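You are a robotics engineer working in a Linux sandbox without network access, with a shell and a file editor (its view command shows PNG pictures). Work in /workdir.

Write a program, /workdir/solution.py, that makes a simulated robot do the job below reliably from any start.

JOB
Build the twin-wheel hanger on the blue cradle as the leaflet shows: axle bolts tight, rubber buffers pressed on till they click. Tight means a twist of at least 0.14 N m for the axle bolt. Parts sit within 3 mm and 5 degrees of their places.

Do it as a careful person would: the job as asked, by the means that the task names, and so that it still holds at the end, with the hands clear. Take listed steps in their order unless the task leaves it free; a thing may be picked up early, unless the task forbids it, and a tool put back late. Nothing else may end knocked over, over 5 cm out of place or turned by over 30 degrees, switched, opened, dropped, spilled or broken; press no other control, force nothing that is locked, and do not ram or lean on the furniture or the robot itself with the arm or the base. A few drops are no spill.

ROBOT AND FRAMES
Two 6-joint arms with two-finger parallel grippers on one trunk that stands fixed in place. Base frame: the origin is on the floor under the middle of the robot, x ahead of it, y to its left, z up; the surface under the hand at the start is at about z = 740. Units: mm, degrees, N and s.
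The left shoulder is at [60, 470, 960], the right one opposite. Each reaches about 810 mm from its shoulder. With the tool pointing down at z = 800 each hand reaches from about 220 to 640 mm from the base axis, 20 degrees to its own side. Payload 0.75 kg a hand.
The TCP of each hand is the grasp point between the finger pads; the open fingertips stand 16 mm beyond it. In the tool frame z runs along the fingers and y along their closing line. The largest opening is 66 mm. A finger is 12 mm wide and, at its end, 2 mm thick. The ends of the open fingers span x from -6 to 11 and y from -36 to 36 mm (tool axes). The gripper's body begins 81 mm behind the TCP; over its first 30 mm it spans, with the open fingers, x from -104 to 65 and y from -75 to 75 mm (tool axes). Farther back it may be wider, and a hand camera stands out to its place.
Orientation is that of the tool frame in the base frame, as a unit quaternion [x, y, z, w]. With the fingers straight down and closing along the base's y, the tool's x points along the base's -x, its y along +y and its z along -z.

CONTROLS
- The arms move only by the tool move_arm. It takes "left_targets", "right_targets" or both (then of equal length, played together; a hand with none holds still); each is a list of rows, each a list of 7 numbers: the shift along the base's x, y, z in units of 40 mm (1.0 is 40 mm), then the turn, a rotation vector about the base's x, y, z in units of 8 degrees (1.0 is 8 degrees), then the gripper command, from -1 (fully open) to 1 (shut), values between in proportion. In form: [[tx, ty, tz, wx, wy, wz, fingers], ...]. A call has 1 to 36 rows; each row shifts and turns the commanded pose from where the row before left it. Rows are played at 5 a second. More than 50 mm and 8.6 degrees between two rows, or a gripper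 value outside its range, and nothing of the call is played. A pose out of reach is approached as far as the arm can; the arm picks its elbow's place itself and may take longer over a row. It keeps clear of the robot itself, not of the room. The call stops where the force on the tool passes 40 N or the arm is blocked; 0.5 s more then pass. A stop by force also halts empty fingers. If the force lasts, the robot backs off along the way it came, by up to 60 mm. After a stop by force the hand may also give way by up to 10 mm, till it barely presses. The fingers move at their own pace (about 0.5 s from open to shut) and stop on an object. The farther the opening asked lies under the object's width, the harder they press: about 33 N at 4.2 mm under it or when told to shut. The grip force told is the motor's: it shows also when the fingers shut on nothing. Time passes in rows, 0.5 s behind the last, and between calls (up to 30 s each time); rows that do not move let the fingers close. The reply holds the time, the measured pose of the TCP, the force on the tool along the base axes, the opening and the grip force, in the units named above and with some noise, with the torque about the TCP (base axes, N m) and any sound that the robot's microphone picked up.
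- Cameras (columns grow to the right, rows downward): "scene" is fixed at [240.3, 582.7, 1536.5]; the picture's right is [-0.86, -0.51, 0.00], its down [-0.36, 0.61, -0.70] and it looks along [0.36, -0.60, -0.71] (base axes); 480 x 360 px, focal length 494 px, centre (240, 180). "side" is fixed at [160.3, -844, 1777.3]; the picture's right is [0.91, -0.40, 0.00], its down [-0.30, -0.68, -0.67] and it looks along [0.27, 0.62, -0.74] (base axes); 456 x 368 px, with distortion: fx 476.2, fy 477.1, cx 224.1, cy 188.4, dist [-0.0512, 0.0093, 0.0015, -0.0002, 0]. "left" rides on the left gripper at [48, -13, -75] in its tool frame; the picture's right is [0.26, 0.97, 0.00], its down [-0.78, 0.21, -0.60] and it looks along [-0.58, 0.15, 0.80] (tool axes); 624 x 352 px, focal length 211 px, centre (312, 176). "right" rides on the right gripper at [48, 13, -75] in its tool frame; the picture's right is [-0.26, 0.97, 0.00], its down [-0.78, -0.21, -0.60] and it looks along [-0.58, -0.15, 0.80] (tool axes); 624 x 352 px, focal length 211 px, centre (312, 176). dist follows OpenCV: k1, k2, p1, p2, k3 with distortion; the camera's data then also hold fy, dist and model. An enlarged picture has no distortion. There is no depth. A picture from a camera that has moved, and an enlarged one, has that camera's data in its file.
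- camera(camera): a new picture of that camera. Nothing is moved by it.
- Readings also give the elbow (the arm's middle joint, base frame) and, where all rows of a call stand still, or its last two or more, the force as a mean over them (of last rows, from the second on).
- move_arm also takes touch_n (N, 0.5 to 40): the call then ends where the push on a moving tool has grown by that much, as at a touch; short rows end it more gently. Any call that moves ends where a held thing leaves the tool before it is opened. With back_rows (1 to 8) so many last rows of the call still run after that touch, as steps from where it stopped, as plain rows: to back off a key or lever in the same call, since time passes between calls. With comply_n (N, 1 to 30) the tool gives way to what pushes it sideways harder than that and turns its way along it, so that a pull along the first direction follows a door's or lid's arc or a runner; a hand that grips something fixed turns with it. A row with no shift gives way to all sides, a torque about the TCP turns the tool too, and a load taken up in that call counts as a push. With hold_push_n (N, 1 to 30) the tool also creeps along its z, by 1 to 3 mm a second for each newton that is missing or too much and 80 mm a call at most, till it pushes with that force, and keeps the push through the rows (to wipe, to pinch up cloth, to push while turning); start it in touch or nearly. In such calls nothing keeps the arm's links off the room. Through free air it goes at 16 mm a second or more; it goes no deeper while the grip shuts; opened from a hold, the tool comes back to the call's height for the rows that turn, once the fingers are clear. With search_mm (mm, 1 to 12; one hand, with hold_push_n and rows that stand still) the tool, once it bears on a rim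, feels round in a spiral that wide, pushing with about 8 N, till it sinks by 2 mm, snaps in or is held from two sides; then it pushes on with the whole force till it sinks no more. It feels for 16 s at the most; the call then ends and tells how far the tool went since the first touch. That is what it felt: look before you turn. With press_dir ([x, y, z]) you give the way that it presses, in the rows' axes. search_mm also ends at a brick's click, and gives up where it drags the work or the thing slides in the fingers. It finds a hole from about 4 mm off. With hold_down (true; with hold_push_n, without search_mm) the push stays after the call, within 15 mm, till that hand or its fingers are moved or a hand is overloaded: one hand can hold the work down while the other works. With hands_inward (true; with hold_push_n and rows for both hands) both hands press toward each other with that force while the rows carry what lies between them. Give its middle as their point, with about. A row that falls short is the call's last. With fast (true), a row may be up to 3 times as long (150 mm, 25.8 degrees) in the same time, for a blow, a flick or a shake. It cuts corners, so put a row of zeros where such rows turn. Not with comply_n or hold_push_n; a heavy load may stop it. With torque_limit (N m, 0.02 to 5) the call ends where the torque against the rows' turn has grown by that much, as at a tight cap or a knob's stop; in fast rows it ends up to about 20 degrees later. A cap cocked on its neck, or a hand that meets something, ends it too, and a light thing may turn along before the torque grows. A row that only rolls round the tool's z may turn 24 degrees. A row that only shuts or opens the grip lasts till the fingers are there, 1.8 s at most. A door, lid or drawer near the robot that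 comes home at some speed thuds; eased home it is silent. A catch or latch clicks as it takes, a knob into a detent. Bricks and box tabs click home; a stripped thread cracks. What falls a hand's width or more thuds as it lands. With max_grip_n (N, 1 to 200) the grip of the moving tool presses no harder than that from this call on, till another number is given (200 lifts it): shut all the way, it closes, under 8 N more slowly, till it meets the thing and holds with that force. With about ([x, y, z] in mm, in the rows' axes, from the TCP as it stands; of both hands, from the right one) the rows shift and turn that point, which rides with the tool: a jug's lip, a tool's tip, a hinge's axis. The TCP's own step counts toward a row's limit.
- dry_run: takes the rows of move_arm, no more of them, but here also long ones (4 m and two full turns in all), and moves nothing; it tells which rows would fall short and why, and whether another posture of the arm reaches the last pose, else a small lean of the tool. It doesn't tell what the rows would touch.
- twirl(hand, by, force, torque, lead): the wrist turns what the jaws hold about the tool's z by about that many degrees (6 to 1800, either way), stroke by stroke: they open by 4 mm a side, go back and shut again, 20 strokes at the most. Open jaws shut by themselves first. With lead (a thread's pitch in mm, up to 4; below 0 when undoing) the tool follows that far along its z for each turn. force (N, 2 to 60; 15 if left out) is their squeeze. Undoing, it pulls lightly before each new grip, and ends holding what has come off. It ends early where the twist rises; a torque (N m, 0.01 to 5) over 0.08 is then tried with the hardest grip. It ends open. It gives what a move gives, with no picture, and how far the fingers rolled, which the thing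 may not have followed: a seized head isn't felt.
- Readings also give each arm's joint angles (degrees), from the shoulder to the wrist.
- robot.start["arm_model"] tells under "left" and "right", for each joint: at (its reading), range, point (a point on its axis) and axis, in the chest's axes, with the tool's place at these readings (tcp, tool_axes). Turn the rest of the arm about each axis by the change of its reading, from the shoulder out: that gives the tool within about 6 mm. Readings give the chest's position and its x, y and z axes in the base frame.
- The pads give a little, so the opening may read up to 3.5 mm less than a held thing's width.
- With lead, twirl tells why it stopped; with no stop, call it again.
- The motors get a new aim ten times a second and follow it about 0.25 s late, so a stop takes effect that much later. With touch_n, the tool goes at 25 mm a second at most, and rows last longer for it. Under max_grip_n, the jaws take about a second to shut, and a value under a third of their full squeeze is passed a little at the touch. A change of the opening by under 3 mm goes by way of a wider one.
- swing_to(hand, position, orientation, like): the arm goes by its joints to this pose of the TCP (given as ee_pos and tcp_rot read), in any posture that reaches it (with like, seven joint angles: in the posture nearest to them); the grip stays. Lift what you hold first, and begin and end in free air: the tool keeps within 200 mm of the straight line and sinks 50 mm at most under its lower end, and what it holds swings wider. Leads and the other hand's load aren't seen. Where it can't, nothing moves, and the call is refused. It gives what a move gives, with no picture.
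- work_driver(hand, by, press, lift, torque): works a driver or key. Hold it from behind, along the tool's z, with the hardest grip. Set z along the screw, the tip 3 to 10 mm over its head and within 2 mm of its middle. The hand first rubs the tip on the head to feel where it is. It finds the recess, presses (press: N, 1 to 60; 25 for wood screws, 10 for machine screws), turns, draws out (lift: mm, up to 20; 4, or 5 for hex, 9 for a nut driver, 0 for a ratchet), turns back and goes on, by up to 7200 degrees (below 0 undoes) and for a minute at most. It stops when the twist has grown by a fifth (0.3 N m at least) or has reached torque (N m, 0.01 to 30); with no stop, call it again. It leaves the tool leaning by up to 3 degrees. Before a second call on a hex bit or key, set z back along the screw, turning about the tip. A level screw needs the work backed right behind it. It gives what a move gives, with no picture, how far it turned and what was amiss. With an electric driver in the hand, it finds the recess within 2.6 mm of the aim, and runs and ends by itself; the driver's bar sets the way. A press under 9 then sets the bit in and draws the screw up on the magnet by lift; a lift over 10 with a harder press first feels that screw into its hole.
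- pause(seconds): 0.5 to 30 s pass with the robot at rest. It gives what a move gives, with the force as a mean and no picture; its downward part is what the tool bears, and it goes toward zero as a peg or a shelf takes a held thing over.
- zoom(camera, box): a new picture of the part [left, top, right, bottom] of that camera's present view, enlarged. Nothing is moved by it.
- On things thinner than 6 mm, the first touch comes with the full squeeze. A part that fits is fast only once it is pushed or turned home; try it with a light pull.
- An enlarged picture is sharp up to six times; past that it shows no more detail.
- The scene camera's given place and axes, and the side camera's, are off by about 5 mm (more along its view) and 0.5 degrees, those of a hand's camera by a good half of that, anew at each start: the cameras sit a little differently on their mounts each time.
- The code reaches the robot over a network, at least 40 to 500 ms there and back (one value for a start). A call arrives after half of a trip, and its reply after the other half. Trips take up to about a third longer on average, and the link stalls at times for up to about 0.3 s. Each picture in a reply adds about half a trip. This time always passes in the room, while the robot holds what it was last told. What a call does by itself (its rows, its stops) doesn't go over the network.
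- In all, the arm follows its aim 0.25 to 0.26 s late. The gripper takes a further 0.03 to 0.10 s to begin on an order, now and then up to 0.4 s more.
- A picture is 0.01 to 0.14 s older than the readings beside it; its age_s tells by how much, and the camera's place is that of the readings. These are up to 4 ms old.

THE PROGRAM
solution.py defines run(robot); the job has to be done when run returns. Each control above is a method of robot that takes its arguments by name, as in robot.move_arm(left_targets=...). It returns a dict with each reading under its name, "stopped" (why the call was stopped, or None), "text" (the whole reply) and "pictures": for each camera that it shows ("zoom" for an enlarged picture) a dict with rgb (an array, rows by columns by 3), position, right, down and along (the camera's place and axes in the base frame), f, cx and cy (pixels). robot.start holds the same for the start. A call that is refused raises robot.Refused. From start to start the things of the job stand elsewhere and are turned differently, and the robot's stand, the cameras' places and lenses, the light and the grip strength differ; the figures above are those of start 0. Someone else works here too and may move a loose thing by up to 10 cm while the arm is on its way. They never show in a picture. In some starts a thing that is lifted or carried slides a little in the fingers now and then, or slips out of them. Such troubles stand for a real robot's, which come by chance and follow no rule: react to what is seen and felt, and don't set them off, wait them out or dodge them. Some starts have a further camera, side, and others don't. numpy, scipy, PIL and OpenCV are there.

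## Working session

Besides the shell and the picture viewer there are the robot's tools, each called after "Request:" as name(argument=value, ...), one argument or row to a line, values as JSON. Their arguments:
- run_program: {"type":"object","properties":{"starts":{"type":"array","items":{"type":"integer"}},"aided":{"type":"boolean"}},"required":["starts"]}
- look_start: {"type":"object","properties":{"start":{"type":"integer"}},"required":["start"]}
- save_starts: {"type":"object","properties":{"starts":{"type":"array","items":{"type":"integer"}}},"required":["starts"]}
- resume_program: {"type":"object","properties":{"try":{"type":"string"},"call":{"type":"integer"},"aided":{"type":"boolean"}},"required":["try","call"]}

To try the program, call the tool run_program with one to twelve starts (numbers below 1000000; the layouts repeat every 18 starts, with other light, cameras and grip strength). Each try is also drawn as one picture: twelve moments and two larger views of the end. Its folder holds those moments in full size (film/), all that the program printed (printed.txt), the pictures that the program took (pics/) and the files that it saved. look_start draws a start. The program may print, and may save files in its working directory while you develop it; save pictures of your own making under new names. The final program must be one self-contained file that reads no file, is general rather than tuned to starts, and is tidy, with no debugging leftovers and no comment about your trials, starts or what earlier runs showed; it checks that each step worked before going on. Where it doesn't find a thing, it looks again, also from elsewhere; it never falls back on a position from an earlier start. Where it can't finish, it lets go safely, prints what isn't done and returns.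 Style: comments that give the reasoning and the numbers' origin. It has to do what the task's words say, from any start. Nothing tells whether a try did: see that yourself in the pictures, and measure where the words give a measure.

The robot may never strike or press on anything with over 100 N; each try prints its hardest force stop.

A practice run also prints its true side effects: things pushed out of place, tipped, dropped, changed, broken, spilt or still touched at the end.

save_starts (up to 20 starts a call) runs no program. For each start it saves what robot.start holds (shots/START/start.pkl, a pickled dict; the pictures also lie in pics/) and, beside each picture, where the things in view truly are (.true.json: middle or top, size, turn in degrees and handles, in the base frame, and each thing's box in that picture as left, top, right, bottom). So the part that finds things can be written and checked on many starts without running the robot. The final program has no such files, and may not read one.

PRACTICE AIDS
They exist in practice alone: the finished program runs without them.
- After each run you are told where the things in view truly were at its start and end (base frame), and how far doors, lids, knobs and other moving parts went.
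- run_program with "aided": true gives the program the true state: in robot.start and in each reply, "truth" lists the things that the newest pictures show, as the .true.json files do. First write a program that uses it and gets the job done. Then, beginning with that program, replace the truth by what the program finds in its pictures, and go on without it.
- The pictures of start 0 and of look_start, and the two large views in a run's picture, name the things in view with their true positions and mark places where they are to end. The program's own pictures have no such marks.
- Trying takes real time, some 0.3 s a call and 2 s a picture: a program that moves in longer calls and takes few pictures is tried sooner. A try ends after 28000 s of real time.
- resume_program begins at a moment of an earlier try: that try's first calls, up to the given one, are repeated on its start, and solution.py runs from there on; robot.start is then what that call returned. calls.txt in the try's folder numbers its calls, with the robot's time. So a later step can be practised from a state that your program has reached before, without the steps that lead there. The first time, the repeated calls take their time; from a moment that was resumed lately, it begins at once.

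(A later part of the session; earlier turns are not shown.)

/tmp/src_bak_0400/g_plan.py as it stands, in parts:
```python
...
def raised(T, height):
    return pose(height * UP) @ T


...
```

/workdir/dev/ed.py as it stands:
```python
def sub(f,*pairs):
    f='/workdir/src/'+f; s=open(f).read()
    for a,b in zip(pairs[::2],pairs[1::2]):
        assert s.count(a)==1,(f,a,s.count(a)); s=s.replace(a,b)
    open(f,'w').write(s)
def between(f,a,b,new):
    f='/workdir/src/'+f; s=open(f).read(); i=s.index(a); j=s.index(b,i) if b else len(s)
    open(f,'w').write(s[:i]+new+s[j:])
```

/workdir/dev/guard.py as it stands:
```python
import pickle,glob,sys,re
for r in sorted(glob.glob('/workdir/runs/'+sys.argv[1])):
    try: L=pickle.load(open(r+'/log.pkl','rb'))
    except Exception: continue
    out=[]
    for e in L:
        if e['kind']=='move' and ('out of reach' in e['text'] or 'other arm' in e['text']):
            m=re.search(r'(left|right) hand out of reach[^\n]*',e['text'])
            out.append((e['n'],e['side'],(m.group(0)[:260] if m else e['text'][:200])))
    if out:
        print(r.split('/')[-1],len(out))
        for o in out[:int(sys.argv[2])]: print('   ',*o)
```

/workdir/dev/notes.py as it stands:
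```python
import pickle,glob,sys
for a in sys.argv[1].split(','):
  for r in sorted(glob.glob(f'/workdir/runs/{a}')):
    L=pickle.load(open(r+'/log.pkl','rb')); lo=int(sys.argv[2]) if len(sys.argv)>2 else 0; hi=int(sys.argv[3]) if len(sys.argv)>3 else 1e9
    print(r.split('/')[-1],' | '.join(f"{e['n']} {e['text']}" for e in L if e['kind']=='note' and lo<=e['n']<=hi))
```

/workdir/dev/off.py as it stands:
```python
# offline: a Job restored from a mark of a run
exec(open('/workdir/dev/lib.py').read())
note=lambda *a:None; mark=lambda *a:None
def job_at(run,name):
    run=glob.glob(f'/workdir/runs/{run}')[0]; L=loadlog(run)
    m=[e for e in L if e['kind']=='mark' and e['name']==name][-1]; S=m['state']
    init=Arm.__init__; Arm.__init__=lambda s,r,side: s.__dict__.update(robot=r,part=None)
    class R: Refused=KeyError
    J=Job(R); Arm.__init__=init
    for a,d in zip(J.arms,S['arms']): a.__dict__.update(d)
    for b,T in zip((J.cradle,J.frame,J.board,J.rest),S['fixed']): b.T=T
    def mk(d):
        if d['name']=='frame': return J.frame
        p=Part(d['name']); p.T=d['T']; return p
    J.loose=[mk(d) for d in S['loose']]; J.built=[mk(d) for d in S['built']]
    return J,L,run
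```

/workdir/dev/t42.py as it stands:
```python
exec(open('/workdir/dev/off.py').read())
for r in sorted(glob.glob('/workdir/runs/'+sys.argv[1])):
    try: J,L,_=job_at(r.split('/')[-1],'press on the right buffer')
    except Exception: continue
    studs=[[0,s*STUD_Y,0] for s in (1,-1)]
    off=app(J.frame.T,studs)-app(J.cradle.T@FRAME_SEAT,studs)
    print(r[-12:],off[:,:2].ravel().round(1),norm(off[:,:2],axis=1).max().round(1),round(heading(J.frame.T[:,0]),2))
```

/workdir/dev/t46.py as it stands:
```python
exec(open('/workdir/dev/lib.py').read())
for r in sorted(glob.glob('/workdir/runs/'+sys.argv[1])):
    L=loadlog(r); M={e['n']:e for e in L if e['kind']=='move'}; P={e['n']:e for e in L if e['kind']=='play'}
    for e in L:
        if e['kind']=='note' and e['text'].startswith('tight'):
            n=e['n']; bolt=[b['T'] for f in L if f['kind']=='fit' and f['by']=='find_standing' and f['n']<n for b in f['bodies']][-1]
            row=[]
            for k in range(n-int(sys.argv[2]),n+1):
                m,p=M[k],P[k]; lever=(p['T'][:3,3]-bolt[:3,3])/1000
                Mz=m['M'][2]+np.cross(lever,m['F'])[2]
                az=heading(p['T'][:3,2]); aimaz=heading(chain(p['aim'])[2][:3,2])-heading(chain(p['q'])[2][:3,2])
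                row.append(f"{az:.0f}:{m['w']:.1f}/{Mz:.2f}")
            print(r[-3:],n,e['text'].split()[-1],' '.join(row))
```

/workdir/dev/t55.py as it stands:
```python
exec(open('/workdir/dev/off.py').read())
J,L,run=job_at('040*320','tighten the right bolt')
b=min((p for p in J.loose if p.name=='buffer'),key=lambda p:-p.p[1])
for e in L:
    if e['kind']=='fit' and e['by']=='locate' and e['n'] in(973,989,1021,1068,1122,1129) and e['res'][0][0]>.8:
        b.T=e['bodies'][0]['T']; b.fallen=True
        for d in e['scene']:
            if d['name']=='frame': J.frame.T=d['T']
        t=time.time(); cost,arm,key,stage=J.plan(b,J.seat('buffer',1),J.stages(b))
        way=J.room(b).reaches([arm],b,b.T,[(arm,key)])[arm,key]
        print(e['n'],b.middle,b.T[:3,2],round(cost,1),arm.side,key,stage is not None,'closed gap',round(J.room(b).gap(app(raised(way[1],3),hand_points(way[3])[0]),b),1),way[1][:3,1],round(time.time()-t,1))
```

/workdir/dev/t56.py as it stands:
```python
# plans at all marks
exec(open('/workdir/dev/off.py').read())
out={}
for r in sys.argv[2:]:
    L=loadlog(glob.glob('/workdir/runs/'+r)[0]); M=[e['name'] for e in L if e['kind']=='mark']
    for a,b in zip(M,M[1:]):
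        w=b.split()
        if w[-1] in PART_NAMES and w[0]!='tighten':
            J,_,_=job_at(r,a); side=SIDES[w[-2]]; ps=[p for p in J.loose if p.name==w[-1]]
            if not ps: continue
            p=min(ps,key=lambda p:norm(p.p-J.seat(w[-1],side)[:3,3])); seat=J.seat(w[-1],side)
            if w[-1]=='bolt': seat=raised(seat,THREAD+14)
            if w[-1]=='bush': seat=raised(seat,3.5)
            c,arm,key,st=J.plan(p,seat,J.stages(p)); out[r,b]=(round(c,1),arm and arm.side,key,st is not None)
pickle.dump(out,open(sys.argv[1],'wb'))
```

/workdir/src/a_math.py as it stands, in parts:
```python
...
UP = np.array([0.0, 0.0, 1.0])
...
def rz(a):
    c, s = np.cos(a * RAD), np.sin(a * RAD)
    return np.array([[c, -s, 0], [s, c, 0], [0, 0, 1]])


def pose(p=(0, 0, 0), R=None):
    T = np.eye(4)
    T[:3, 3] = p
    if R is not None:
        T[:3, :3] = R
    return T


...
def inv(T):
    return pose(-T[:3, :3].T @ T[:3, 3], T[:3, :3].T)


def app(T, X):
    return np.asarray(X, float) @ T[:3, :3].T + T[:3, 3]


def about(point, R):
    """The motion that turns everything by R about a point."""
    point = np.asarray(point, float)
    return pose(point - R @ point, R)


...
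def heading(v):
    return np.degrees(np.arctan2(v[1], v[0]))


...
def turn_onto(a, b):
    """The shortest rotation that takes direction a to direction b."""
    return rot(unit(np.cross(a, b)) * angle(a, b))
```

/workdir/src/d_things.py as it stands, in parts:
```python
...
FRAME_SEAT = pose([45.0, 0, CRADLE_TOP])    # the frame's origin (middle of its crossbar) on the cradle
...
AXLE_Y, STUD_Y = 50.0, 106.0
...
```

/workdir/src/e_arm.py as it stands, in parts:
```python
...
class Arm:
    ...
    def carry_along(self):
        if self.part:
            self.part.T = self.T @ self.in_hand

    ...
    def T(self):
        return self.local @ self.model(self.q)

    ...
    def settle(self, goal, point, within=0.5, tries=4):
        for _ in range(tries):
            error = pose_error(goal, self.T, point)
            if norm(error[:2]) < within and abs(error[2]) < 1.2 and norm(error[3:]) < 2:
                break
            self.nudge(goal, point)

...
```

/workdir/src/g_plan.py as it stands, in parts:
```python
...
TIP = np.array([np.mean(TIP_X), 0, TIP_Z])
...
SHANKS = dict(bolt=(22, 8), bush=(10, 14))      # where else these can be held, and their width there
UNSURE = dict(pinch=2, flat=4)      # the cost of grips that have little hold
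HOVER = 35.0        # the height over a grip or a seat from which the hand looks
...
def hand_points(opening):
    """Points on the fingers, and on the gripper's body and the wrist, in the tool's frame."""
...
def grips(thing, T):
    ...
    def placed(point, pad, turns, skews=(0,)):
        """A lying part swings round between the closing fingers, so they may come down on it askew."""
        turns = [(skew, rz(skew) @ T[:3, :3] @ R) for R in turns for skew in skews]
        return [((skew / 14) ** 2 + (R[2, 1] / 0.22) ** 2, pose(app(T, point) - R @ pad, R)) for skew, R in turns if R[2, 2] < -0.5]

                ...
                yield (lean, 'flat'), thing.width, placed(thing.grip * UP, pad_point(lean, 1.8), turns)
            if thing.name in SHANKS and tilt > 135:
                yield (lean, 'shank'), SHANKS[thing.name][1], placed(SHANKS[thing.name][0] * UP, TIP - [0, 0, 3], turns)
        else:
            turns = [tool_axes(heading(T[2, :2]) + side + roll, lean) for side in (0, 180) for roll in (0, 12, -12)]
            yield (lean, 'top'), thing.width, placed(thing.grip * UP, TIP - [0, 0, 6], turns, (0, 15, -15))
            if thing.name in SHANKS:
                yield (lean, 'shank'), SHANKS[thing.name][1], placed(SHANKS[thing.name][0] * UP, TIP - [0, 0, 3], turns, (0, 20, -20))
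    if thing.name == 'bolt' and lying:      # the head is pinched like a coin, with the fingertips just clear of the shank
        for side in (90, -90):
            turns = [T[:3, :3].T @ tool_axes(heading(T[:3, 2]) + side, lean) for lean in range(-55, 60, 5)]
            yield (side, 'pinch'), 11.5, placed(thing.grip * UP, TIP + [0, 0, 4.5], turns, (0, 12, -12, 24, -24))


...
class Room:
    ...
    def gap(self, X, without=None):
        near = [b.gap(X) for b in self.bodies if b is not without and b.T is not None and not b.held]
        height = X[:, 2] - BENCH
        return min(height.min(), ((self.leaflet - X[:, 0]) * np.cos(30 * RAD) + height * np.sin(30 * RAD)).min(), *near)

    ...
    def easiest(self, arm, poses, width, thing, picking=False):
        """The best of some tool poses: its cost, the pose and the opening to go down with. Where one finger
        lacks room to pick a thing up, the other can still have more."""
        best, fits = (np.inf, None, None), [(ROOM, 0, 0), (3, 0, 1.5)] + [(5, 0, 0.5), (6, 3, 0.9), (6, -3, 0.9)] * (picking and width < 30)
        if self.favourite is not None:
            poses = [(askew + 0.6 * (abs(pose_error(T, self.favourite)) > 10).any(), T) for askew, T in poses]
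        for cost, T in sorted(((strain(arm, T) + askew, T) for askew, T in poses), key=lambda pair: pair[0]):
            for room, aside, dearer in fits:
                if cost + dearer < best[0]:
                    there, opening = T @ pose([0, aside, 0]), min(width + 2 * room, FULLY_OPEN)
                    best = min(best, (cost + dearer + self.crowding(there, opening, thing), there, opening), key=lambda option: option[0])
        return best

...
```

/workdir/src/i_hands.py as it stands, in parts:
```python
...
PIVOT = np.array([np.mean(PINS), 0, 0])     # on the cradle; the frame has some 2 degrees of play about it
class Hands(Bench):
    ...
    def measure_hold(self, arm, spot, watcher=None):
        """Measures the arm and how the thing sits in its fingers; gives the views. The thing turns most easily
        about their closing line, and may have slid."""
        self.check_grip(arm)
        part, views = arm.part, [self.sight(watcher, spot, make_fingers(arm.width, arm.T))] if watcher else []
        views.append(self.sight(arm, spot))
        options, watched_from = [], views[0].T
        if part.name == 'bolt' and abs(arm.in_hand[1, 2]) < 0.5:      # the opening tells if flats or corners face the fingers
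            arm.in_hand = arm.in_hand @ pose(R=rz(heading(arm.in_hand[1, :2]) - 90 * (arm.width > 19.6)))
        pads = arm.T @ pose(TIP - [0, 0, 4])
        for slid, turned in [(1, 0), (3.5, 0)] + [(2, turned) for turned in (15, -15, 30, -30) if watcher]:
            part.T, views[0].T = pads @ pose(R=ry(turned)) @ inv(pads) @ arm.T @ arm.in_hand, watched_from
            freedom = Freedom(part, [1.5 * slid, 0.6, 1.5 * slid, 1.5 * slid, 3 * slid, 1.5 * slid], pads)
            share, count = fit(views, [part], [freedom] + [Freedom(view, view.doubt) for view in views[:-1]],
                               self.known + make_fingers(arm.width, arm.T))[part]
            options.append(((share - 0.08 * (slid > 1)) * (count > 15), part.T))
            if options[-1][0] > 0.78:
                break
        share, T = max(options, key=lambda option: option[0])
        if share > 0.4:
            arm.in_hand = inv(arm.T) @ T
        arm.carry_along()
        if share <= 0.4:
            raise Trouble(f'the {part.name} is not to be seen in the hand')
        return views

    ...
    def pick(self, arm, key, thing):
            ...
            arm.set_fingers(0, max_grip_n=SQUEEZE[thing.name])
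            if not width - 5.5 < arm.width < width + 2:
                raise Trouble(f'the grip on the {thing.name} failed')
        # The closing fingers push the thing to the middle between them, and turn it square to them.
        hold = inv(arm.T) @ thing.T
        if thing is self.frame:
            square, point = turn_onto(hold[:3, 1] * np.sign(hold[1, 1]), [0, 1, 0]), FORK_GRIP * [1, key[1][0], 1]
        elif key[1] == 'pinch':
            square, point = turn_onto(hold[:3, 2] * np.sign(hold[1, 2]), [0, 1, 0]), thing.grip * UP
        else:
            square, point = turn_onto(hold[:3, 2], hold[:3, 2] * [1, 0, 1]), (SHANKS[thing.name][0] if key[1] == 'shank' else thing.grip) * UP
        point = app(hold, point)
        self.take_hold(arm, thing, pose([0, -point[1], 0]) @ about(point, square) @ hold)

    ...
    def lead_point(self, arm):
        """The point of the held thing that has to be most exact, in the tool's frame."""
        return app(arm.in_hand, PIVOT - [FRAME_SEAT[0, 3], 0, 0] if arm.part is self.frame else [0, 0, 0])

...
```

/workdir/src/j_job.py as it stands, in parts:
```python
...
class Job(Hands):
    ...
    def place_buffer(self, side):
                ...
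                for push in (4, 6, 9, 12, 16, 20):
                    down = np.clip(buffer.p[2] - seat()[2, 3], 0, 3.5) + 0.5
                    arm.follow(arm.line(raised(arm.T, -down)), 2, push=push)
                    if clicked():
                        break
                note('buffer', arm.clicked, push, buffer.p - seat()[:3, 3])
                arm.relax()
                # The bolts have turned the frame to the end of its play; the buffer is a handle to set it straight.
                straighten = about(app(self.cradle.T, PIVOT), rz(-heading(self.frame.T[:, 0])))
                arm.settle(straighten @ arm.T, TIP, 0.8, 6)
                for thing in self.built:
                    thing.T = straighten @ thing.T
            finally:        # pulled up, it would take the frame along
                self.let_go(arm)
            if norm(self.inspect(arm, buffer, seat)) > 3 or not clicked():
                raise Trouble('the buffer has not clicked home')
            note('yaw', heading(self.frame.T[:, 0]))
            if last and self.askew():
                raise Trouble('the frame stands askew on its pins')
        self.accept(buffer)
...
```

```bash
cd /workdir && cat > /tmp/e.py <<'E'
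exec(open('/workdir/dev/ed.py').read())
sub('g_plan.py',
"""UNSURE = dict(""","""# Where a lying part can be pinched by its two ends: the height, the width, and how far over its axis the
# fingertips end (for a bolt's head, just clear of the shank).
PINCHES = dict(bolt=(36, 11.5, 4.5), buffer=(9.5, 19, -4))
UNSURE = dict(""",
"""    if thing.name == 'bolt' and lying:      # the head is pinched like a coin, with the fingertips just clear of the shank
        for side in (90, -90):
""","""    if thing.name in PINCHES and lying:
        height, width, over = PINCHES[thing.name]
        for side in (90, -90):
""",
"""            yield (side, 'pinch'), 11.5, placed(thing.grip * UP, TIP + [0, 0, 4.5], turns, (0, 12, -12, 24, -24))""",
"""            yield (side, 'pinch'), width, placed(height * UP, TIP + over * UP, turns, (0, 12, -12, 24, -24))""",
"""        lacks room to pick a thing up, the other can still have more.\"\"\"""",
"""        lacks room to pick a thing up, the other can still have more. They should not close round a stud as well.\"\"\"""",
"""            for room, aside, dearer in fits:
""","""            if picking and cost < best[0] and self.gap(app(raised(T, 3), hand_points(width)[0]), thing) < -0.5:
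                cost += 12
            for room, aside, dearer in fits:
""")
sub('i_hands.py',
"""turn_onto(hold[:3, 2] * np.sign(hold[1, 2]), [0, 1, 0]), thing.grip * UP""","""turn_onto(hold[:3, 2] * np.sign(hold[1, 2]), [0, 1, 0]), PINCHES[thing.name][0] * UP""",
"""        if share > 0.4:
            arm.in_hand = inv(arm.T) @ T
        arm.carry_along()
        if share <= 0.4:
""","""        seen = share > (0.4 if part.name in ('bolt', 'washer') else 0.6)        # bright metal has faint edges
        if seen:
            arm.in_hand = inv(arm.T) @ T
        arm.carry_along()
        if not seen:
""")
sub('j_job.py',
"""                straighten = about(app(self.cradle.T, PIVOT), rz(-heading(self.frame.T[:, 0])))
                arm.settle(straighten @ arm.T, TIP, 0.8, 6)
                for thing in self.built:
""","""                home = app(self.cradle.T @ FRAME_SEAT, [0, side * STUD_Y, 0])
                arm.settle(pose([*(home - buffer.p)[:2], 0]) @ arm.T, self.lead_point(arm), 0.6, 6)
                straighten = about(app(self.cradle.T, PIVOT), rz(-heading(self.frame.T[:, 0])))
                for thing in self.built:
""")
E
python3 /tmp/e.py; (python3 dev/t56.py /tmp/p_new.pkl '040*315' '040*320' '040*323' > /tmp/t56.out 2>&1 &) ; python3 dev/t55.py
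```

```text
973 [542.97 253.33 768.93] [-0.44  0.9   0.  ] 16.1 left (90, 'pinch') True closed gap 5.2 [ 0.44 -0.9  -0.  ] 11.2
989 [542.8  251.62 768.55] [-0.38  0.93  0.01] 16.1 left (90, 'pinch') True closed gap 4.8 [ 0.38 -0.93 -0.  ] 10.9
1021 [542.29 252.04 769.32] [-0.35  0.94  0.03] 16.0 left (90, 'pinch') True closed gap 5.6 [ 0.35 -0.94 -0.  ] 10.5
```

```bash
cd /workdir && for r in runs/040*; do echo -n "$(basename $r): "; python3 dev/notes.py $(basename $r) | tr '|' '\n' | grep -E "peck|beside|!!.*(bush|washer|bolt)" | sed 's/^ *//; s/!! .*: the/!!/; s/peck //' | tr '\n' '|' | cut -c1-600; echo; done | grep -v '^$'; python3 dev/guard.py '040*' 3 | cut -c1-200;  python3 dev/t42.py '040*' | tail -12; python3 dev/t46.py '040*' 3 | cut -c1-100
```

```text
040_start306: 290 bush 0.2 [ 0.1 -1. ] 0.0  |342 bush -0.5 [-0.3  1. ] 0.0  |375 !! washer has turned in the fingers |458 beside 0.67 |483 bolt -3.7 [ 0.1 -0.4] 0.0  |595 !! held thing left the tool; the commanded pose is now the measured one |613 !! held thing left the tool; the commanded pose is now the measured one |645 beside 0.75 |665 bolt -0.4 [ 1.2 -0.6] 0.0  |
040_start307: 318 bush -1.3 [0.3 0.3] 0.0  |373 bush 3.5 [-0.2 -0.4] 0.0 caught |373 !! bush does not go into its hole |403 bush 0.4 [0.6 0.9] 0.0  |509 beside 0.62 |526 bolt -0.2 [-0.4 -0.8] 0.0  |648 beside 0.7 |667 bolt -0.4 [ 0.7 -0.7] 0.0  |
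040_start309: 253 bush 0.2 [-0.1  1.1] 0.0  |305 bush -2.5 [ 1.4 -0.1] 0.0  |432 beside 0.59 |453 bolt -0.2 [0.7 1.5] 0.0  |576 beside 0.67 |597 bolt 0.3 [-0.5  0.7] 0.0  |
040_start310: 334 bush -1.2 [0.2 1. ] 0.0  |389 bush 0.2 [-1.2  0.6] 0.0 caught |564 beside 0.66 |580 bolt 0.3 [ 0.1 -0.1] 0.0  |720 beside 0.74 |741 bolt 0.3 [ 0.3 -0.1] 0.0  |
040_start311: 279 bush -1.2 [ 0.  -0.4] 0.0  |333 bush -0.3 [0.  0.1] 0.0  |502 beside 0.72 |523 bolt -2.9 [ 1.2 -0.7] 0.0  |676 beside 0.7 |701 bolt -1.8 [0.9 1.2] 0.0  |
040_start314: 291 bush -0.7 [0.  0.5] 0.0  |343 bush 0.3 [-0.2  0.2] -0.3  |401 !! washer is not in line with its bush |536 beside 0.72 |553 bolt 0.1 [0.4 0. ] 0.0  |697 beside 0.62 |714 bolt -2.2 [ 2.2 -0.8] 0.0  |
040_start315: 310 bush 0.1 [0.2 0. ] 0.0  |361 bush -1.6 [-0.2 -0.2] 0.0  |493 beside 0.59 |515 bolt -0.5 [0.7 0.3] 0.0  |666 beside 0.81 |681 bolt 0.0 [0.2 1.1] -0.1  |
040_start317: 284 bush -1.7 [0.2 1.1] 0.0  |339 bush 0.2 [1.8 0.4] 0.0  |424 !! grip on the bolt failed |476 beside 0.71 |497 bolt -1.4 [0.8 0.7] 0.0  |623 beside 0.86 |643 bolt 0.4 [-1.  -0.7] 0.0  |
040_start320: 380 bush -0.3 [-0.7  0.3] 0.0  |468 bush -1.4 [ 2.  -2.3] 0.0  |593 beside 0.65 |612 bolt -1.4 [1.3 0.2] 0.0  |738 beside 0.62 |765 bolt 0.3 [ 1.2 -0.5] 0.0  |
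040_start321: 347 bush -1.5 [ 1.  -0.5] 0.0  |415 bush -2.0 [0.  0.5] 0.0  |570 beside 0.57 |592 bolt -0.2 [ 0.8 -0. ] 0.0  |722 beside 0.8 |743 bolt -0.6 [1.  0.6] 0.0  |
040_start322: 256 bush -0.1 [ 0.3 -0.1] 0.0  |315 bush 2.9 [-1. -1.] 0.0  |337 bush 3.1 [-0.2 -0.2] 0.0  |351 bush -0.3 [0.3 0.6] -0.3  |472 beside 0.7 |494 bolt -0.6 [-0.  -0.1] 0.0  |615 beside 0.81 |633 bolt -0.9 [ 0.1 -1.1] 0.0  |
040_start323: 256 !! bush is not where it was expected |302 bush 4.4 [ 0.2 -0.4] 0.0  |324 bush 4.3 [ 0.  -0.2] 0.0  |344 bush 4.2 [ 0.1 -0.4] 0.0  |344 !! bush does not go into its hole |359 !! bush has turned in the fingers |413 bush -0.7 [-0.  -0.3] 0.0  |466 bush -0.9 [-0.5  1.2] 0.0  |587 beside 0.68 |603 bolt -0.6 [ 0.4 -2.8] 0.0  |736 beside 0.71 |758 bolt -1.7 [1.6 0.7] 0.0  |
040_start306 [-0.3  0.4  0.6  0.4] 0.7 0.22
040_start307 [ 0.   0.4 -0.2  0.4] 0.5 -0.07
040_start309 [ 0.4 -0.4 -1.4 -0.4] 1.4 -0.49
040_start310 [-0.4 -0.2  0.5 -0.2] 0.5 0.25
040_start311 [ 1.1 -0.8 -0.7 -0.8] 1.3 -0.48
040_start314 [ 0.1  0.1 -1.   0.1] 1.0 -0.29
040_start315 [-0.4 -0.1 -0.1 -0.1] 0.4 0.1
040_start317 [ 0.5 -0.4 -1.2 -0.4] 1.2 -0.46
040_start320 [-0.9  0.8 -0.4  0.8] 1.2 0.16
040_start321 [-0.2 -0.2  0.1 -0.2] 0.3 0.09
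040_start322 [-0.6 -0.1 -0.7 -0.1] 0.7 -0.03
040_start323 [ 0.5 -0.4 -0.3 -0.4] 0.6 -0.23
306 576 33.0 -31:18.0/0.28 -37:18.0/0.14 -43:18.0/0.25 -49:18.7/0.36
306 845 32.6 16:18.0/0.17 9:18.0/0.42 70:34.0/-0.07 64:18.4/0.51
307 622 33.2 -70:17.8/0.17 -10:34.0/0.02 -16:17.8/0.32 -22:18.1/0.28
307 771 33.0 49:17.8/0.08 33:18.1/0.20 28:18.1/0.38 21:18.6/0.34
309 547 28.0 10:18.1/0.24 70:34.1/-0.05 64:18.2/0.22 58:19.0/0.45
309 693 28.4 11:18.0/0.21 70:34.0/-0.02 64:18.1/0.36 58:18.4/0.52
310 671 33.3 -22:18.0/0.18 -29:18.0/0.21 -35:18.0/0.37 -41:18.0/0.49
310 842 32.9 51:18.0/0.42 45:18.0/0.26 40:18.4/0.46 32:19.4/0.35
311 651 20.8 -30:18.0/0.09 -45:18.0/0.07 -61:18.5/0.25 -66:19.0/0.23
311 803 21.0 -26:18.0/0.19 -32:18.2/0.18 -37:18.8/0.14 -44:19.5/0.22
314 645 20.0 -30:18.2/0.06 -47:18.2/0.14 -52:18.9/0.25 -58:19.6/0.18
314 806 20.2 63:18.2/0.10 48:18.2/0.16 42:18.5/0.18 36:19.2/0.20
315 612 21.5 -16:18.1/0.17 -22:18.1/0.22 -28:18.4/0.35 -35:19.3/0.31
315 773 21.2 10:18.1/0.11 70:34.0/-0.04 64:18.1/0.31 58:18.3/0.37
317 597 30.9 -46:17.9/0.07 -61:18.2/0.29 -67:18.6/0.23 -71:19.0/0.39
317 738 30.4 59:17.9/0.24 53:17.9/0.18 46:18.1/0.33 40:18.4/0.39
320 707 21.7 -3:18.0/0.05 -18:18.0/0.10 -31:18.4/0.32 -37:19.0/0.24
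320 887 21.5 -71:18.0/0.22 -10:34.3/-0.01 -16:18.4/0.29 -22:19.4/0.22
321 697 32.7 -31:17.9/0.05 -45:17.9/0.10 -61:17.9/0.31 -68:18.2/0.50
321 837 33.0 -16:17.9/0.09 -31:17.9/0.10 -45:18.2/0.30 -51:18.7/0.28
322 589 33.2 19:18.1/0.19 80:34.0/-0.03 74:18.1/0.49 67:18.1/0.50
322 728 33.6 64:17.8/0.09 48:17.8/0.21 43:18.1/0.42 36:18.1/0.41
323 709 25.9 -71:18.1/0.17 -11:34.0/-0.01 -17:18.1/0.26 -23:18.1/0.43
323 855 25.8 23:18.1/0.21 19:18.1/0.28 80:34.0/-0.01 74:18.9/0.46
```

```bash
cd /workdir; cat /tmp/t56.out | tail -30; ls -la /tmp/p_old.pkl /tmp/p_new.pkl; ps aux | grep python | head; cat dev/t56.py; cat dev/final.py; wc -l src/*
```

```text
-rw-r--r-- 1 agent agent 4222 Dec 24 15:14 /tmp/p_old.pkl
agent    17065  0.0  0.0   4320  2664 ?        S    15:16   0:00 grep python
# plans at all marks
exec(open('/workdir/dev/off.py').read())
out={}
for r in sys.argv[2:]:
    L=loadlog(glob.glob('/workdir/runs/'+r)[0]); M=[e['name'] for e in L if e['kind']=='mark']
    for a,b in zip(M,M[1:]):
        w=b.split()
        if w[-1] in PART_NAMES and w[0]!='tighten':
            J,_,_=job_at(r,a); side=SIDES[w[-2]]; ps=[p for p in J.loose if p.name==w[-1]]
            if not ps: continue
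            p=min(ps,key=lambda p:norm(p.p-J.seat(w[-1],side)[:3,3])); seat=J.seat(w[-1],side)
            if w[-1]=='bolt': seat=raised(seat,THREAD+14)
            if w[-1]=='bush': seat=raised(seat,3.5)
            c,arm,key,st=J.plan(p,seat,J.stages(p)); out[r,b]=(round(c,1),arm and arm.side,key,st is not None)
pickle.dump(out,open(sys.argv[1],'wb'))
import glob,re
s=''.join(open(f).read() for f in sorted(glob.glob('/workdir/src/[a-z]_*.py')))
s=open('/workdir/dev/head.txt').read()+''.join(l for l in s.splitlines(True) if not re.match(r'\s*(note|mark)\(',l))
compile(s,'s','exec'); assert 'note(' not in s and 'mark(' not in s
open('/workdir/solution.py','w').write(s)
    95 src/a_math.py
   155 src/b_shapes.py
   241 src/c_vision.py
   117 src/d_things.py
   324 src/e_arm.py
   211 src/f_find.py
   164 src/g_plan.py
   308 src/h_bench.py
   371 src/i_hands.py
   455 src/j_job.py
  2441 totalls: cannot access '/tmp/p_new.pkl': No such file or directory
```

```bash
cd /workdir; cat dev/head.txt; cat src/a_math.py src/b_shapes.py
```

```text
"""Builds the twin-wheel hanger on the blue cradle, in the leaflet's order: the frame onto the two pins, a wheel
into each fork, the bushes, the washers, the axle bolts (tight) and the rubber buffers (till they click).

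The arms are soft and their readings are off by more than the parts' play, so everything is measured with the
hands' cameras: outlines of known shapes are fitted to the edges in enlarged pictures. The cradle never moves and
serves as the reference, for the parts and for the arms themselves. The last millimetres go by feel.

Each step ends with a check. A step that goes wrong raises Trouble; the hands are then taken clear, what is lost
is looked for, and the step is tried again.
"""

from contextlib import contextmanager
from copy import copy
from functools import lru_cache, partial
from itertools import product

import cv2
import numpy as np
from scipy.optimize import linprog
from scipy.spatial import ConvexHull
from scipy.spatial.transform import Rotation


# ----------------------------------------------------------------------------------------------
# Poses (4 x 4 matrices, mm and degrees)
# ----------------------------------------------------------------------------------------------

UP = np.array([0.0, 0.0, 1.0])
RAD = np.pi / 180
norm = np.linalg.norm


def unit(v):
    v = np.asarray(v, float)
    return v / np.maximum(norm(v, axis=-1, keepdims=True), 1e-12)


def rot(v):
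    return Rotation.from_rotvec(np.array(v, float), degrees=True).as_matrix()


def rotvec(R):
    return Rotation.from_matrix(np.array(R)).as_rotvec(degrees=True)


def rx(a):
    c, s = np.cos(a * RAD), np.sin(a * RAD)
    return np.array([[1, 0, 0], [0, c, -s], [0, s, c]])


def ry(a):
    c, s = np.cos(a * RAD), np.sin(a * RAD)
    return np.array([[c, 0, s], [0, 1, 0], [-s, 0, c]])


def rz(a):
    c, s = np.cos(a * RAD), np.sin(a * RAD)
    return np.array([[c, -s, 0], [s, c, 0], [0, 0, 1]])


def pose(p=(0, 0, 0), R=None):
    T = np.eye(4)
    T[:3, 3] = p
    if R is not None:
        T[:3, :3] = R
    return T


def raised(T, height):
    return pose(height * UP) @ T


def level(T, z):
    """The same place and heading, lying level at a height."""
    return pose([*T[:2, 3], z], rz(heading(T[:, 0])))


def inv(T):
    return pose(-T[:3, :3].T @ T[:3, 3], T[:3, :3].T)


def app(T, X):
    return np.asarray(X, float) @ T[:3, :3].T + T[:3, 3]


def about(point, R):
    """The motion that turns everything by R about a point."""
    point = np.asarray(point, float)
    return pose(point - R @ point, R)


def wrap(a, period=360.0):
    return (a + period / 2) % period - period / 2


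def heading(v):
    return np.degrees(np.arctan2(v[1], v[0]))


def angle(a, b):
    return np.degrees(np.arccos(np.clip(unit(a) @ unit(b), -1, 1)))


def turn_onto(a, b):
    """The shortest rotation that takes direction a to direction b."""
    return rot(unit(np.cross(a, b)) * angle(a, b))


# ----------------------------------------------------------------------------------------------
# Shapes: each gives its outline as seen from an eye, where rays hit it and how far points are from it
# ----------------------------------------------------------------------------------------------

# Typical colours. Only the direction of the contrast between two of them is used.
COLOURS = dict(bench=(150, 152, 150), blue=(95, 135, 175), wood=(225, 190, 140), dark=(55, 55, 58),
               brass=(150, 108, 20), red=(175, 45, 40), white=(245, 238, 220), zinc=(205, 205, 208),
               steel=(150, 150, 150), black=(18, 18, 17), hole=(30, 27, 22))
MATERIAL = {name: i for i, name in enumerate(COLOURS)}


def along(a, b, step):
    """Points spread along a straight edge, clear of its corners, with their direction."""
    n = max(1, int(norm(b - a) / step))
    s = (np.arange(n)[:, None] + 0.5) / n
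    return a + s * (b - a), np.tile(unit(b - a), (n, 1))


def circle(centre, radius, step):
    a = np.linspace(0, 2 * np.pi, max(12, int(2 * np.pi * radius / step)), endpoint=False)
    out = np.c_[np.cos(a), np.sin(a), 0 * a]
    return centre + radius * out, np.cross(UP, out), out


class Hull:
    """The convex solid round some corners. With creases, edges between two seen faces count too."""

    def __init__(self, corners, material, creases=False):
        self.corners, self.material, self.creases = np.array(corners, float), MATERIAL[material], creases
        hull = ConvexHull(self.corners)
        planes, face = np.unique(hull.equations.round(5) + 0.0, axis=0, return_inverse=True)
        self.normals, self.offsets, face = planes[:, :3], -planes[:, 3], face.ravel()
        self.edges = []
        for i, triangle in enumerate(hull.simplices):
            for k, j in enumerate(hull.neighbors[i]):
                if face[i] < face[j]:
                    a, b = self.corners[np.delete(triangle, k)]
                    forward = np.cross(b - a, self.corners[triangle[k]] - a) @ self.normals[face[i]] > 0
                    self.edges.append((*((a, b) if forward else (b, a)), face[i], face[j]))

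    def outline(self, eye, step):
        """Edges run anticlockwise round the faces that are turned to the eye."""
        front = self.normals @ eye > self.offsets
        return [along(*((a, b) if front[f] else (b, a)), step) for a, b, f, g in self.edges
                if front[f] != front[g] or (self.creases and front[f])]

    def hit(self, eye, rays):
        slope = rays @ self.normals.T
        slope[abs(slope) < 1e-9] = 1e-9
        t = (self.offsets - self.normals @ eye) / slope
        enter = np.where(slope < 0, t, -np.inf).max(1)
        leave = np.where(slope >= 0, t, np.inf).min(1)
        return np.where((enter < leave) & (enter > 0), enter, np.inf)

    def gap(self, X):
        return (X @ self.normals.T - self.offsets).max(1)


def box(x0, x1, y0, y1, z0, z1, material, creases=False):
    return Hull(list(product((x0, x1), (y0, y1), (z0, z1))), material, creases)


class Cylinder:
    """An upright cylinder; ends tells which of its two rims are sharp enough to be measured."""

    def __init__(self, x, y, radius, z0, z1, material, ends=(True, True), creases=False):
        self.centre, self.radius, self.z0, self.z1 = np.array([x, y, 0.0]), radius, z0, z1
        self.material, self.ends, self.creases = MATERIAL[material], ends, creases

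    def outline(self, eye, step):
        edges = []
        for z, sign, sharp in ((self.z0, -1, self.ends[0]), (self.z1, 1, self.ends[1])):
            X, T, out = circle(self.centre + z * UP, self.radius, step)
            wall, face = ((eye - X) * out).sum(1) > 0, sign * (eye[2] - z) > 0
            keep = ((wall != face) | (self.creases and face)) & sharp
            edges.append((X[keep], T[keep] * (sign if face else -sign)))
        d = (eye - self.centre)[:2]
        if norm(d) > 1.3 * self.radius:
            for sign in (1, -1):
                p = self.centre + rz(heading(d) + sign * np.degrees(np.arccos(self.radius / norm(d))))[:, 0] * self.radius
                edges.append(along(*[p + self.z0 * UP, p + self.z1 * UP][::sign], step))
        return edges

    def hit(self, eye, rays):
        o = (eye - self.centre)[:2]
        a, b = np.maximum((rays[:, :2] ** 2).sum(1), 1e-12), rays[:, :2] @ o
        disc = b * b - a * (o @ o - self.radius ** 2)
        root = np.sqrt(np.maximum(disc, 0))
        tz = (np.array([self.z0, self.z1]) - eye[2]) / np.where(abs(rays[:, 2:]) < 1e-9, 1e-9, rays[:, 2:])
        enter, leave = np.maximum((-b - root) / a, tz.min(1)), np.minimum((-b + root) / a, tz.max(1))
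        return np.where((disc > 0) & (enter < leave) & (enter > 0), enter, np.inf)

    def gap(self, X):
        return np.maximum(norm(X[:, :2] - self.centre[:2], axis=1) - self.radius, np.maximum(self.z0 - X[:, 2], X[:, 2] - self.z1))


class Spot:
    """A round mark, such as the mouth of a hole, on a face that looks up (1) or down (-1)."""

    def __init__(self, x, y, radius, z, material, facing=1):
        self.centre, self.radius, self.material = np.array([x, y, z + 0.02 * facing]), radius, MATERIAL[material]
        self.facing, self.creases = facing, True

    def outline(self, eye, step):
        X, T, _ = circle(self.centre, self.radius, step)
        return [(X, self.facing * T)] if self.facing * (eye[2] - self.centre[2]) > 0 else []

    def hit(self, eye, rays):
        t = self.facing * (self.centre[2] - eye[2]) / np.minimum(self.facing * rays[:, 2], -1e-9)
        inside = norm(eye[:2] + t[:, None] * rays[:, :2] - self.centre[:2], axis=1) < self.radius
        return np.where(inside & (t > 0), t, np.inf)

    def gap(self, X):
        return norm(X - self.centre, axis=1)


class Body:
    """A rigid thing: shapes to be measured, further ones that only hide things, and a pose."""

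    def __init__(self, name, shapes, hiding=(), T=None):
        self.name, self.shapes, self.hiding, self.T = name, list(shapes), list(hiding), T
        self.held, self.centre = False, np.zeros(3)

    @property
    def p(self):
        return self.T[:3, 3]

    @property
    def middle(self):
        return app(self.T, self.centre)

    def outline(self, eye, step):
        local = app(inv(self.T), eye)
        found = [(X, D, np.full(len(X), i)) for i, s in enumerate(self.shapes) for X, D in s.outline(local, step)]
        X, D, index = (np.concatenate(part) for part in zip(*found, (np.zeros((0, 3)), np.zeros((0, 3)), np.zeros(0, int))))
        return app(self.T, X), D @ self.T[:3, :3].T, index

    def gap(self, X):
        """How far the nearest of these points is outside the body (a lower bound; below 0 inside)."""
        local = app(inv(self.T), X)
        return min(shape.gap(local).min() for shape in self.shapes + self.hiding)


def cast(bodies, eye, rays):
    """Distance and material of what each unit ray meets first (the bench if nothing else)."""
    depth, material = np.full(len(rays), np.inf), np.full(len(rays), MATERIAL['bench'])
    for body in bodies:
        local, local_rays = app(inv(body.T), eye), rays @ body.T[:3, :3]
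        for shape in body.shapes + body.hiding:
            t = shape.hit(local, local_rays)
            material[t < depth] = shape.material
            depth = np.minimum(depth, t)
    return depth, material
```

```bash
cd /workdir; cat src/j_job.py | head -240
```

```text
# ----------------------------------------------------------------------------------------------
# The job, in the leaflet's order
# ----------------------------------------------------------------------------------------------

class Job(Hands):
    def __init__(self, robot):
        super().__init__(robot)
        self.refused, self.upset = robot.Refused, False
        self.obstacles = []     # where the fingertips met something that was not seen
        self.steps = {'find the cradle': self.begin, 'put the frame on its pins': self.place_frame}
        for actions in ([('slide in the {} wheel', self.place_wheel)], [('put in the {} bush', self.place_bush)],
                        [('lay on the {} washer', self.place_washer)],
                        [('put in the {} bolt', self.place_bolt), ('tighten the {} bolt', self.tighten)],
                        [('press on the {} buffer', self.place_buffer)]):
            for name, side in SIDES.items():
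                self.steps.update({words.format(name): partial(action, side) for words, action in actions})

    def choose(self, name, side):
        """The part that is in a hand already, or else the one nearest to its seat."""
        for arm in self.arms:
            if arm.part and arm.part.name == name:
                return arm.part
            if arm.part:
                self.put_away(arm)
        self.search(name)
        parts = [part for part in self.loose if part.name == name]
        if not parts:
            raise Trouble(f'no {name} is to be found')
        return min(parts, key=lambda part: norm(part.p - self.seat(name, side)[:3, 3]))

    def inspect(self, arm, thing, seat):
        """Rises and looks at a thing that was let go at its seat; gives how far it is off (mm)."""
        self.rise(arm)
        thing.T = seat()
        self.locate(arm, thing, seat)
        note(thing.name, 'off', thing.p - seat()[:3, 3])
        return thing.p - seat()[:3, 3]

    @contextmanager
    def relying_on(self, part, arm):
        """If a grip fails for the second time at what is done within, this part may have been pushed from its place."""
        try:
            yield
        except Trouble:
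            if arm.troubles:
                self.unseat(part)
            raise

    def place_frame(self):
        """The frame is lifted onto the cradle by its tail. That grip has neither the reach nor the room to set
        it on the pins, so it is wheeled there by a fork."""
        frame, seat = self.frame, self.cradle.T @ FRAME_SEAT
        for _ in range(10):
            self.search('frame')
            if frame.T is None:
                raise Trouble('the frame is not to be found')
            at_pins = app(frame.T @ inv(FRAME_SEAT), PIVOT) - app(self.cradle.T, PIVOT)
            note('frame', frame.p - seat[:3, 3], rotvec(frame.T[:3, :3]), at_pins)
            if frame.held:
                self.put_away(next(arm for arm in self.arms if arm.part))
            elif norm(at_pins[:2]) < 2 and max(frame.p[2] - seat[2, 3], at_pins[2]) < 2.5 and norm(rotvec(frame.T[:3, :3])) < 3:
                frame.T = level(frame.T, seat[2, 3])
                self.built.append(frame)
                return
            elif self.on_cradle(frame.T):
                self.wheel_frame(seat, True)
            else:
                if not self.plan_lift(frame.T, 2):
                    self.look_over_frame()
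                if not (self.plan_lift(frame.T, 2) and self.lift_frame()):
                    self.wheel_frame(self.place_to_lift_from(), False)
        raise Trouble('the frame does not get onto its pins')

    def on_cradle(self, T):
        return (abs(app(inv(self.cradle.T) @ T, [*FRAME_WEIGHT_AT, 0])[:2]) < [90, 122]).all()

    def look_at_frame(self, arm):
        view = self.locate(arm, self.frame)
        if not self.on_cradle(self.frame.T):
            self.measure_rest(view)

    def look_over_frame(self):
        ways = self.room(self.frame).reaches(self.arms, self.frame, self.frame.T)
        if not ways:
            raise Trouble('the frame is out of reach')
        arm, key = min(ways, key=lambda key: ways[key][0])
        self.use(arm)
        self.travel(arm, raised(ways[arm, key][1], 70), FULLY_OPEN)
        self.look_at_frame(arm)

    def plan_lift(self, T, gap):
        """The easiest arm and grip to take the frame from a pose to the cradle, with this gap round the fingers."""
        room, options = self.room(self.frame), []
        for grip in map(tail_grip, (15, 20, 25, 30)):
            sweep = [app(T @ pose([-back, 0, 0]) @ grip, hand_points(opening)[0]) for back, opening in ((6, 46), (0, 46), (0, 38))]
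            if room.gap(np.vstack(sweep), self.frame) > gap and all(norm(app(T @ grip, TIP) - spot) > 10 for spot in self.obstacles):
                options += [(strain(arm, T @ grip) + room.crowding(T @ grip, 46, self.frame) + strain(arm, stage @ grip), arm, grip)
                            for arm in self.arms for stage in self.stages(self.frame)]
        best = min(options, key=lambda option: option[0], default=[np.inf])
        return best[1:] if best[0] < 20 else None

    def place_to_lift_from(self):
        """The nearest pose on the wooden rest that leaves room for the fingers under the tail."""
        steps = np.r_[np.arange(-36, 37, 6), np.arange(48, 200, 16), -np.arange(48, 200, 16)]
        moves = product(steps, steps, (0, 15, -15, 30, -30), (6.5, 4))
        for x, y, turn, gap in sorted(moves, key=lambda move: norm(move[:2]) + 2 * abs(move[2]) - 8 * move[3]):
            T = level(self.frame.T, BENCH) @ pose([x, y, 0]) @ about([-30, 0, 0], rz(turn))
            if abs(self.floor(app(T, self.frame.underside), self.frame).max() - BENCH - REST_TOP) < 1:      # on the rest and on nothing else
                T = self.frame_at_rest(T)
                if self.plan_lift(T, gap):
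                    note('shift', x, y, turn, gap)
                    return T
        raise Trouble('there is no way to get the fingers under the frame')

    def lift_frame(self):
        """Tells if the frame is lifted; a look from close by may show that there is no room for the fingers."""
        frame, over = self.frame, None
        for _ in range(3):
            plan = self.plan_lift(frame.T, 2) or self.plan_lift(frame.T, 0.5)
            if not plan:
                return False
            arm, grip = plan
            behind = frame.T @ pose([-5, 0, 0]) @ grip
            if over is not None and arm is over[0] and (abs(pose_error(behind, over[1])) < 11).all():
                break
            over = arm, behind
            self.use(arm)
            self.travel(arm, raised(behind, HOVER + 15), FULLY_OPEN)
            self.look_at_frame(arm)
        note('lift', arm.side[0], round(angle(grip[:3, 2], -UP)))
        if self.descend(arm, behind, 46, 14) > 2:
            self.obstacles.append(app(frame.T @ grip, TIP))
            raise Trouble('the fingers do not get down beside the tail of the frame')
        # The fingers push the frame ahead of them, before and after they have centred it, to be sure of the touch.
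        for ahead in (2.5, 4.5):
            arm.set_fingers(41)
            for _ in range(3):
                arm.nudge(frame.T @ pose([ahead, 0, 0]) @ grip, TIP)
            arm.set_fingers(0, max_grip_n=HARDEST)
        frame.T, start = arm.T @ inv(grip), arm.T
        if not 33 < arm.width < 38:
            raise Trouble('the grip on the frame failed')
        self.take_hold(arm, frame, inv(grip))
        try:
            self.rise(arm, 14)
            self.measure_hold(arm, (frame.middle, frame.radius))
            note('hold', pose_error(inv(arm.in_hand), grip, TIP))
            if norm(rotvec((arm.in_hand @ grip)[:3, :3])) > 5:
                raise Trouble('the frame tips in the fingers')
        except Trouble:
            arm.in_hand = inv(grip)
            arm.follow(arm.line(start), 4, push=0)
            self.let_go(arm)
            arm.follow(arm.line(behind), 4, push=0)
            raise
        return True

    def wheel_frame(self, goal, onto_pins):
        """Moves the frame like a barrow: a fork is lifted, and the far end of the crossbar slides along, so that
        the grip bears no twist. On the cradle the tail is lifted 7 mm over the pins. On the bench it goes higher,
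        or it would drag the rest along."""
        frame, room = self.frame, self.room(self.frame)
        floor, high = (BENCH + CRADLE_TOP, 17) if self.on_cradle(goal) else (BENCH, 36)

        def tilted(T, side, height=high):
            return level(T, floor) @ about([0, -118 * side, 0], rx(side * height / 118 / RAD))

        def ways(T):
            drag = {side: max(-self.rest.gap(app(tilted(T, side), frame.underside)), 0) if self.rest.T is not None else 0 for side in (1, -1)}
            return {(arm, key): [(cost + strain(arm, tilted(T, key[1][0]) @ inv(T) @ tool)) / 2 + drag[key[1][0]]]
                    for (arm, key), (cost, tool, *_) in room.reaches(self.arms, frame, T).items()}

        here = ways(frame.T)
        cost, arm, key = best_carry(here, ways(goal))
        if cost > 25:       # half the turn, for now
            goal, onto_pins = self.frame_at_rest(goal @ pose(R=rz(heading((inv(goal) @ frame.T)[:, 0]) / 2))), False
            cost, arm, key = best_carry(here, ways(goal))
        if cost == np.inf:
            raise Trouble('the frame is out of reach')
        note('wheel', arm.side[0], key, round(cost, 1))
        self.pick(arm, key, frame)
        tool = lambda T, height=high: tilted(T, key[1][0], height) @ inv(arm.in_hand)
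        try:
            arm.load *= 0.7
            up = tool(frame.T)
            arm.follow([*arm.line(up), *arm.line(tool(goal), up)], 8, push=0)
            if onto_pins:
                for height in (16, 13):
                    self.measure_hold(arm, (frame.middle, frame.radius))
                    arm.settle(tool(goal, height), self.lead_point(arm), 0.7, 5)
                arm.lower(tool(goal, 0), self.lead_point(arm), 1.5, 10, PIN_TOP - 4, 25, partial(tool, goal))
                note('left', round(frame.p[2] - goal[2, 3], 1))
                arm.relax()
            else:
                arm.follow(arm.line(goal @ inv(arm.in_hand)), 5, push=arm.load)
        finally:
            self.let_go(arm)
        self.rise(arm)
        frame.T = goal
        self.look_at_frame(arm)

    def place_wheel(self, side):
        """The wheel is set on the wooden pad, which is as high as the frame's plate, and slid into the fork."""
        wheel, seat = self.choose('wheel', side), lambda: self.seat('wheel', side)
        in_fork = not wheel.held and norm(wheel.p - seat()[:3, 3]) < SLIDE - 5
        arm = self.fetch(wheel, seat(), not in_fork)
        if not in_fork:
            goal = self.bring(arm, lambda: seat() @ pose([-SLIDE, 0, 0]), planned=seat())
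            arm.lower(raised(goal, -3), self.lead_point(arm), 1.5, 7)
        centred = lambda: pose([*(seat()[:2, 3] - wheel.p[:2]), 0]) @ arm.T
        try:
            arm.follow(arm.line(centred()), 6, push=1.5)
            self.measure_hold(arm, (wheel.middle, 40))
            arm.settle(centred(), self.lead_point(arm), 0.4, 6)
        finally:        # lifted from under the fork, it would take the frame along
            self.let_go(arm)
        if norm(self.inspect(arm, wheel, seat)[:2]) > 1.5:      # the chamfer of its bore takes up 2.6 mm
            raise Trouble('the wheel is not under the hole of its fork')
        self.accept(wheel)

    def place_bush(self, side):
        """The bush falls the last 3.5 mm, as the fingertips reach under its flange."""
        if not self.seated('wheel', side):
            self.place_wheel(side)
        bush, seat = self.choose('bush', side), lambda: self.seat('bush', side)
        if bush.held or norm(bush.p - seat()[:3, 3]) > 3:
            entry = FORK_TOP - PLATE - 3.5
            arm = self.fetch(bush, raised(seat(), 3.5))
            goal = self.bring(arm, lambda: raised(seat(), 3.5), entry, watched=True)
            self.insert(arm, entry, (goal, 5.5))
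            with self.relying_on(self.seated('wheel', side), arm):      # its tip pushes the wheel into line
                left = arm.lower(goal, self.lead_point(arm), 1.5, 9, entry - 10)
                note('bush left', round(left, 1))
                if left > entry - 10:
                    raise Trouble('the bush does not go into the wheel')
            self.let_go(arm)
            if norm(self.inspect(arm, bush, seat)) > 3:
                raise Trouble('the bush is not home')
```

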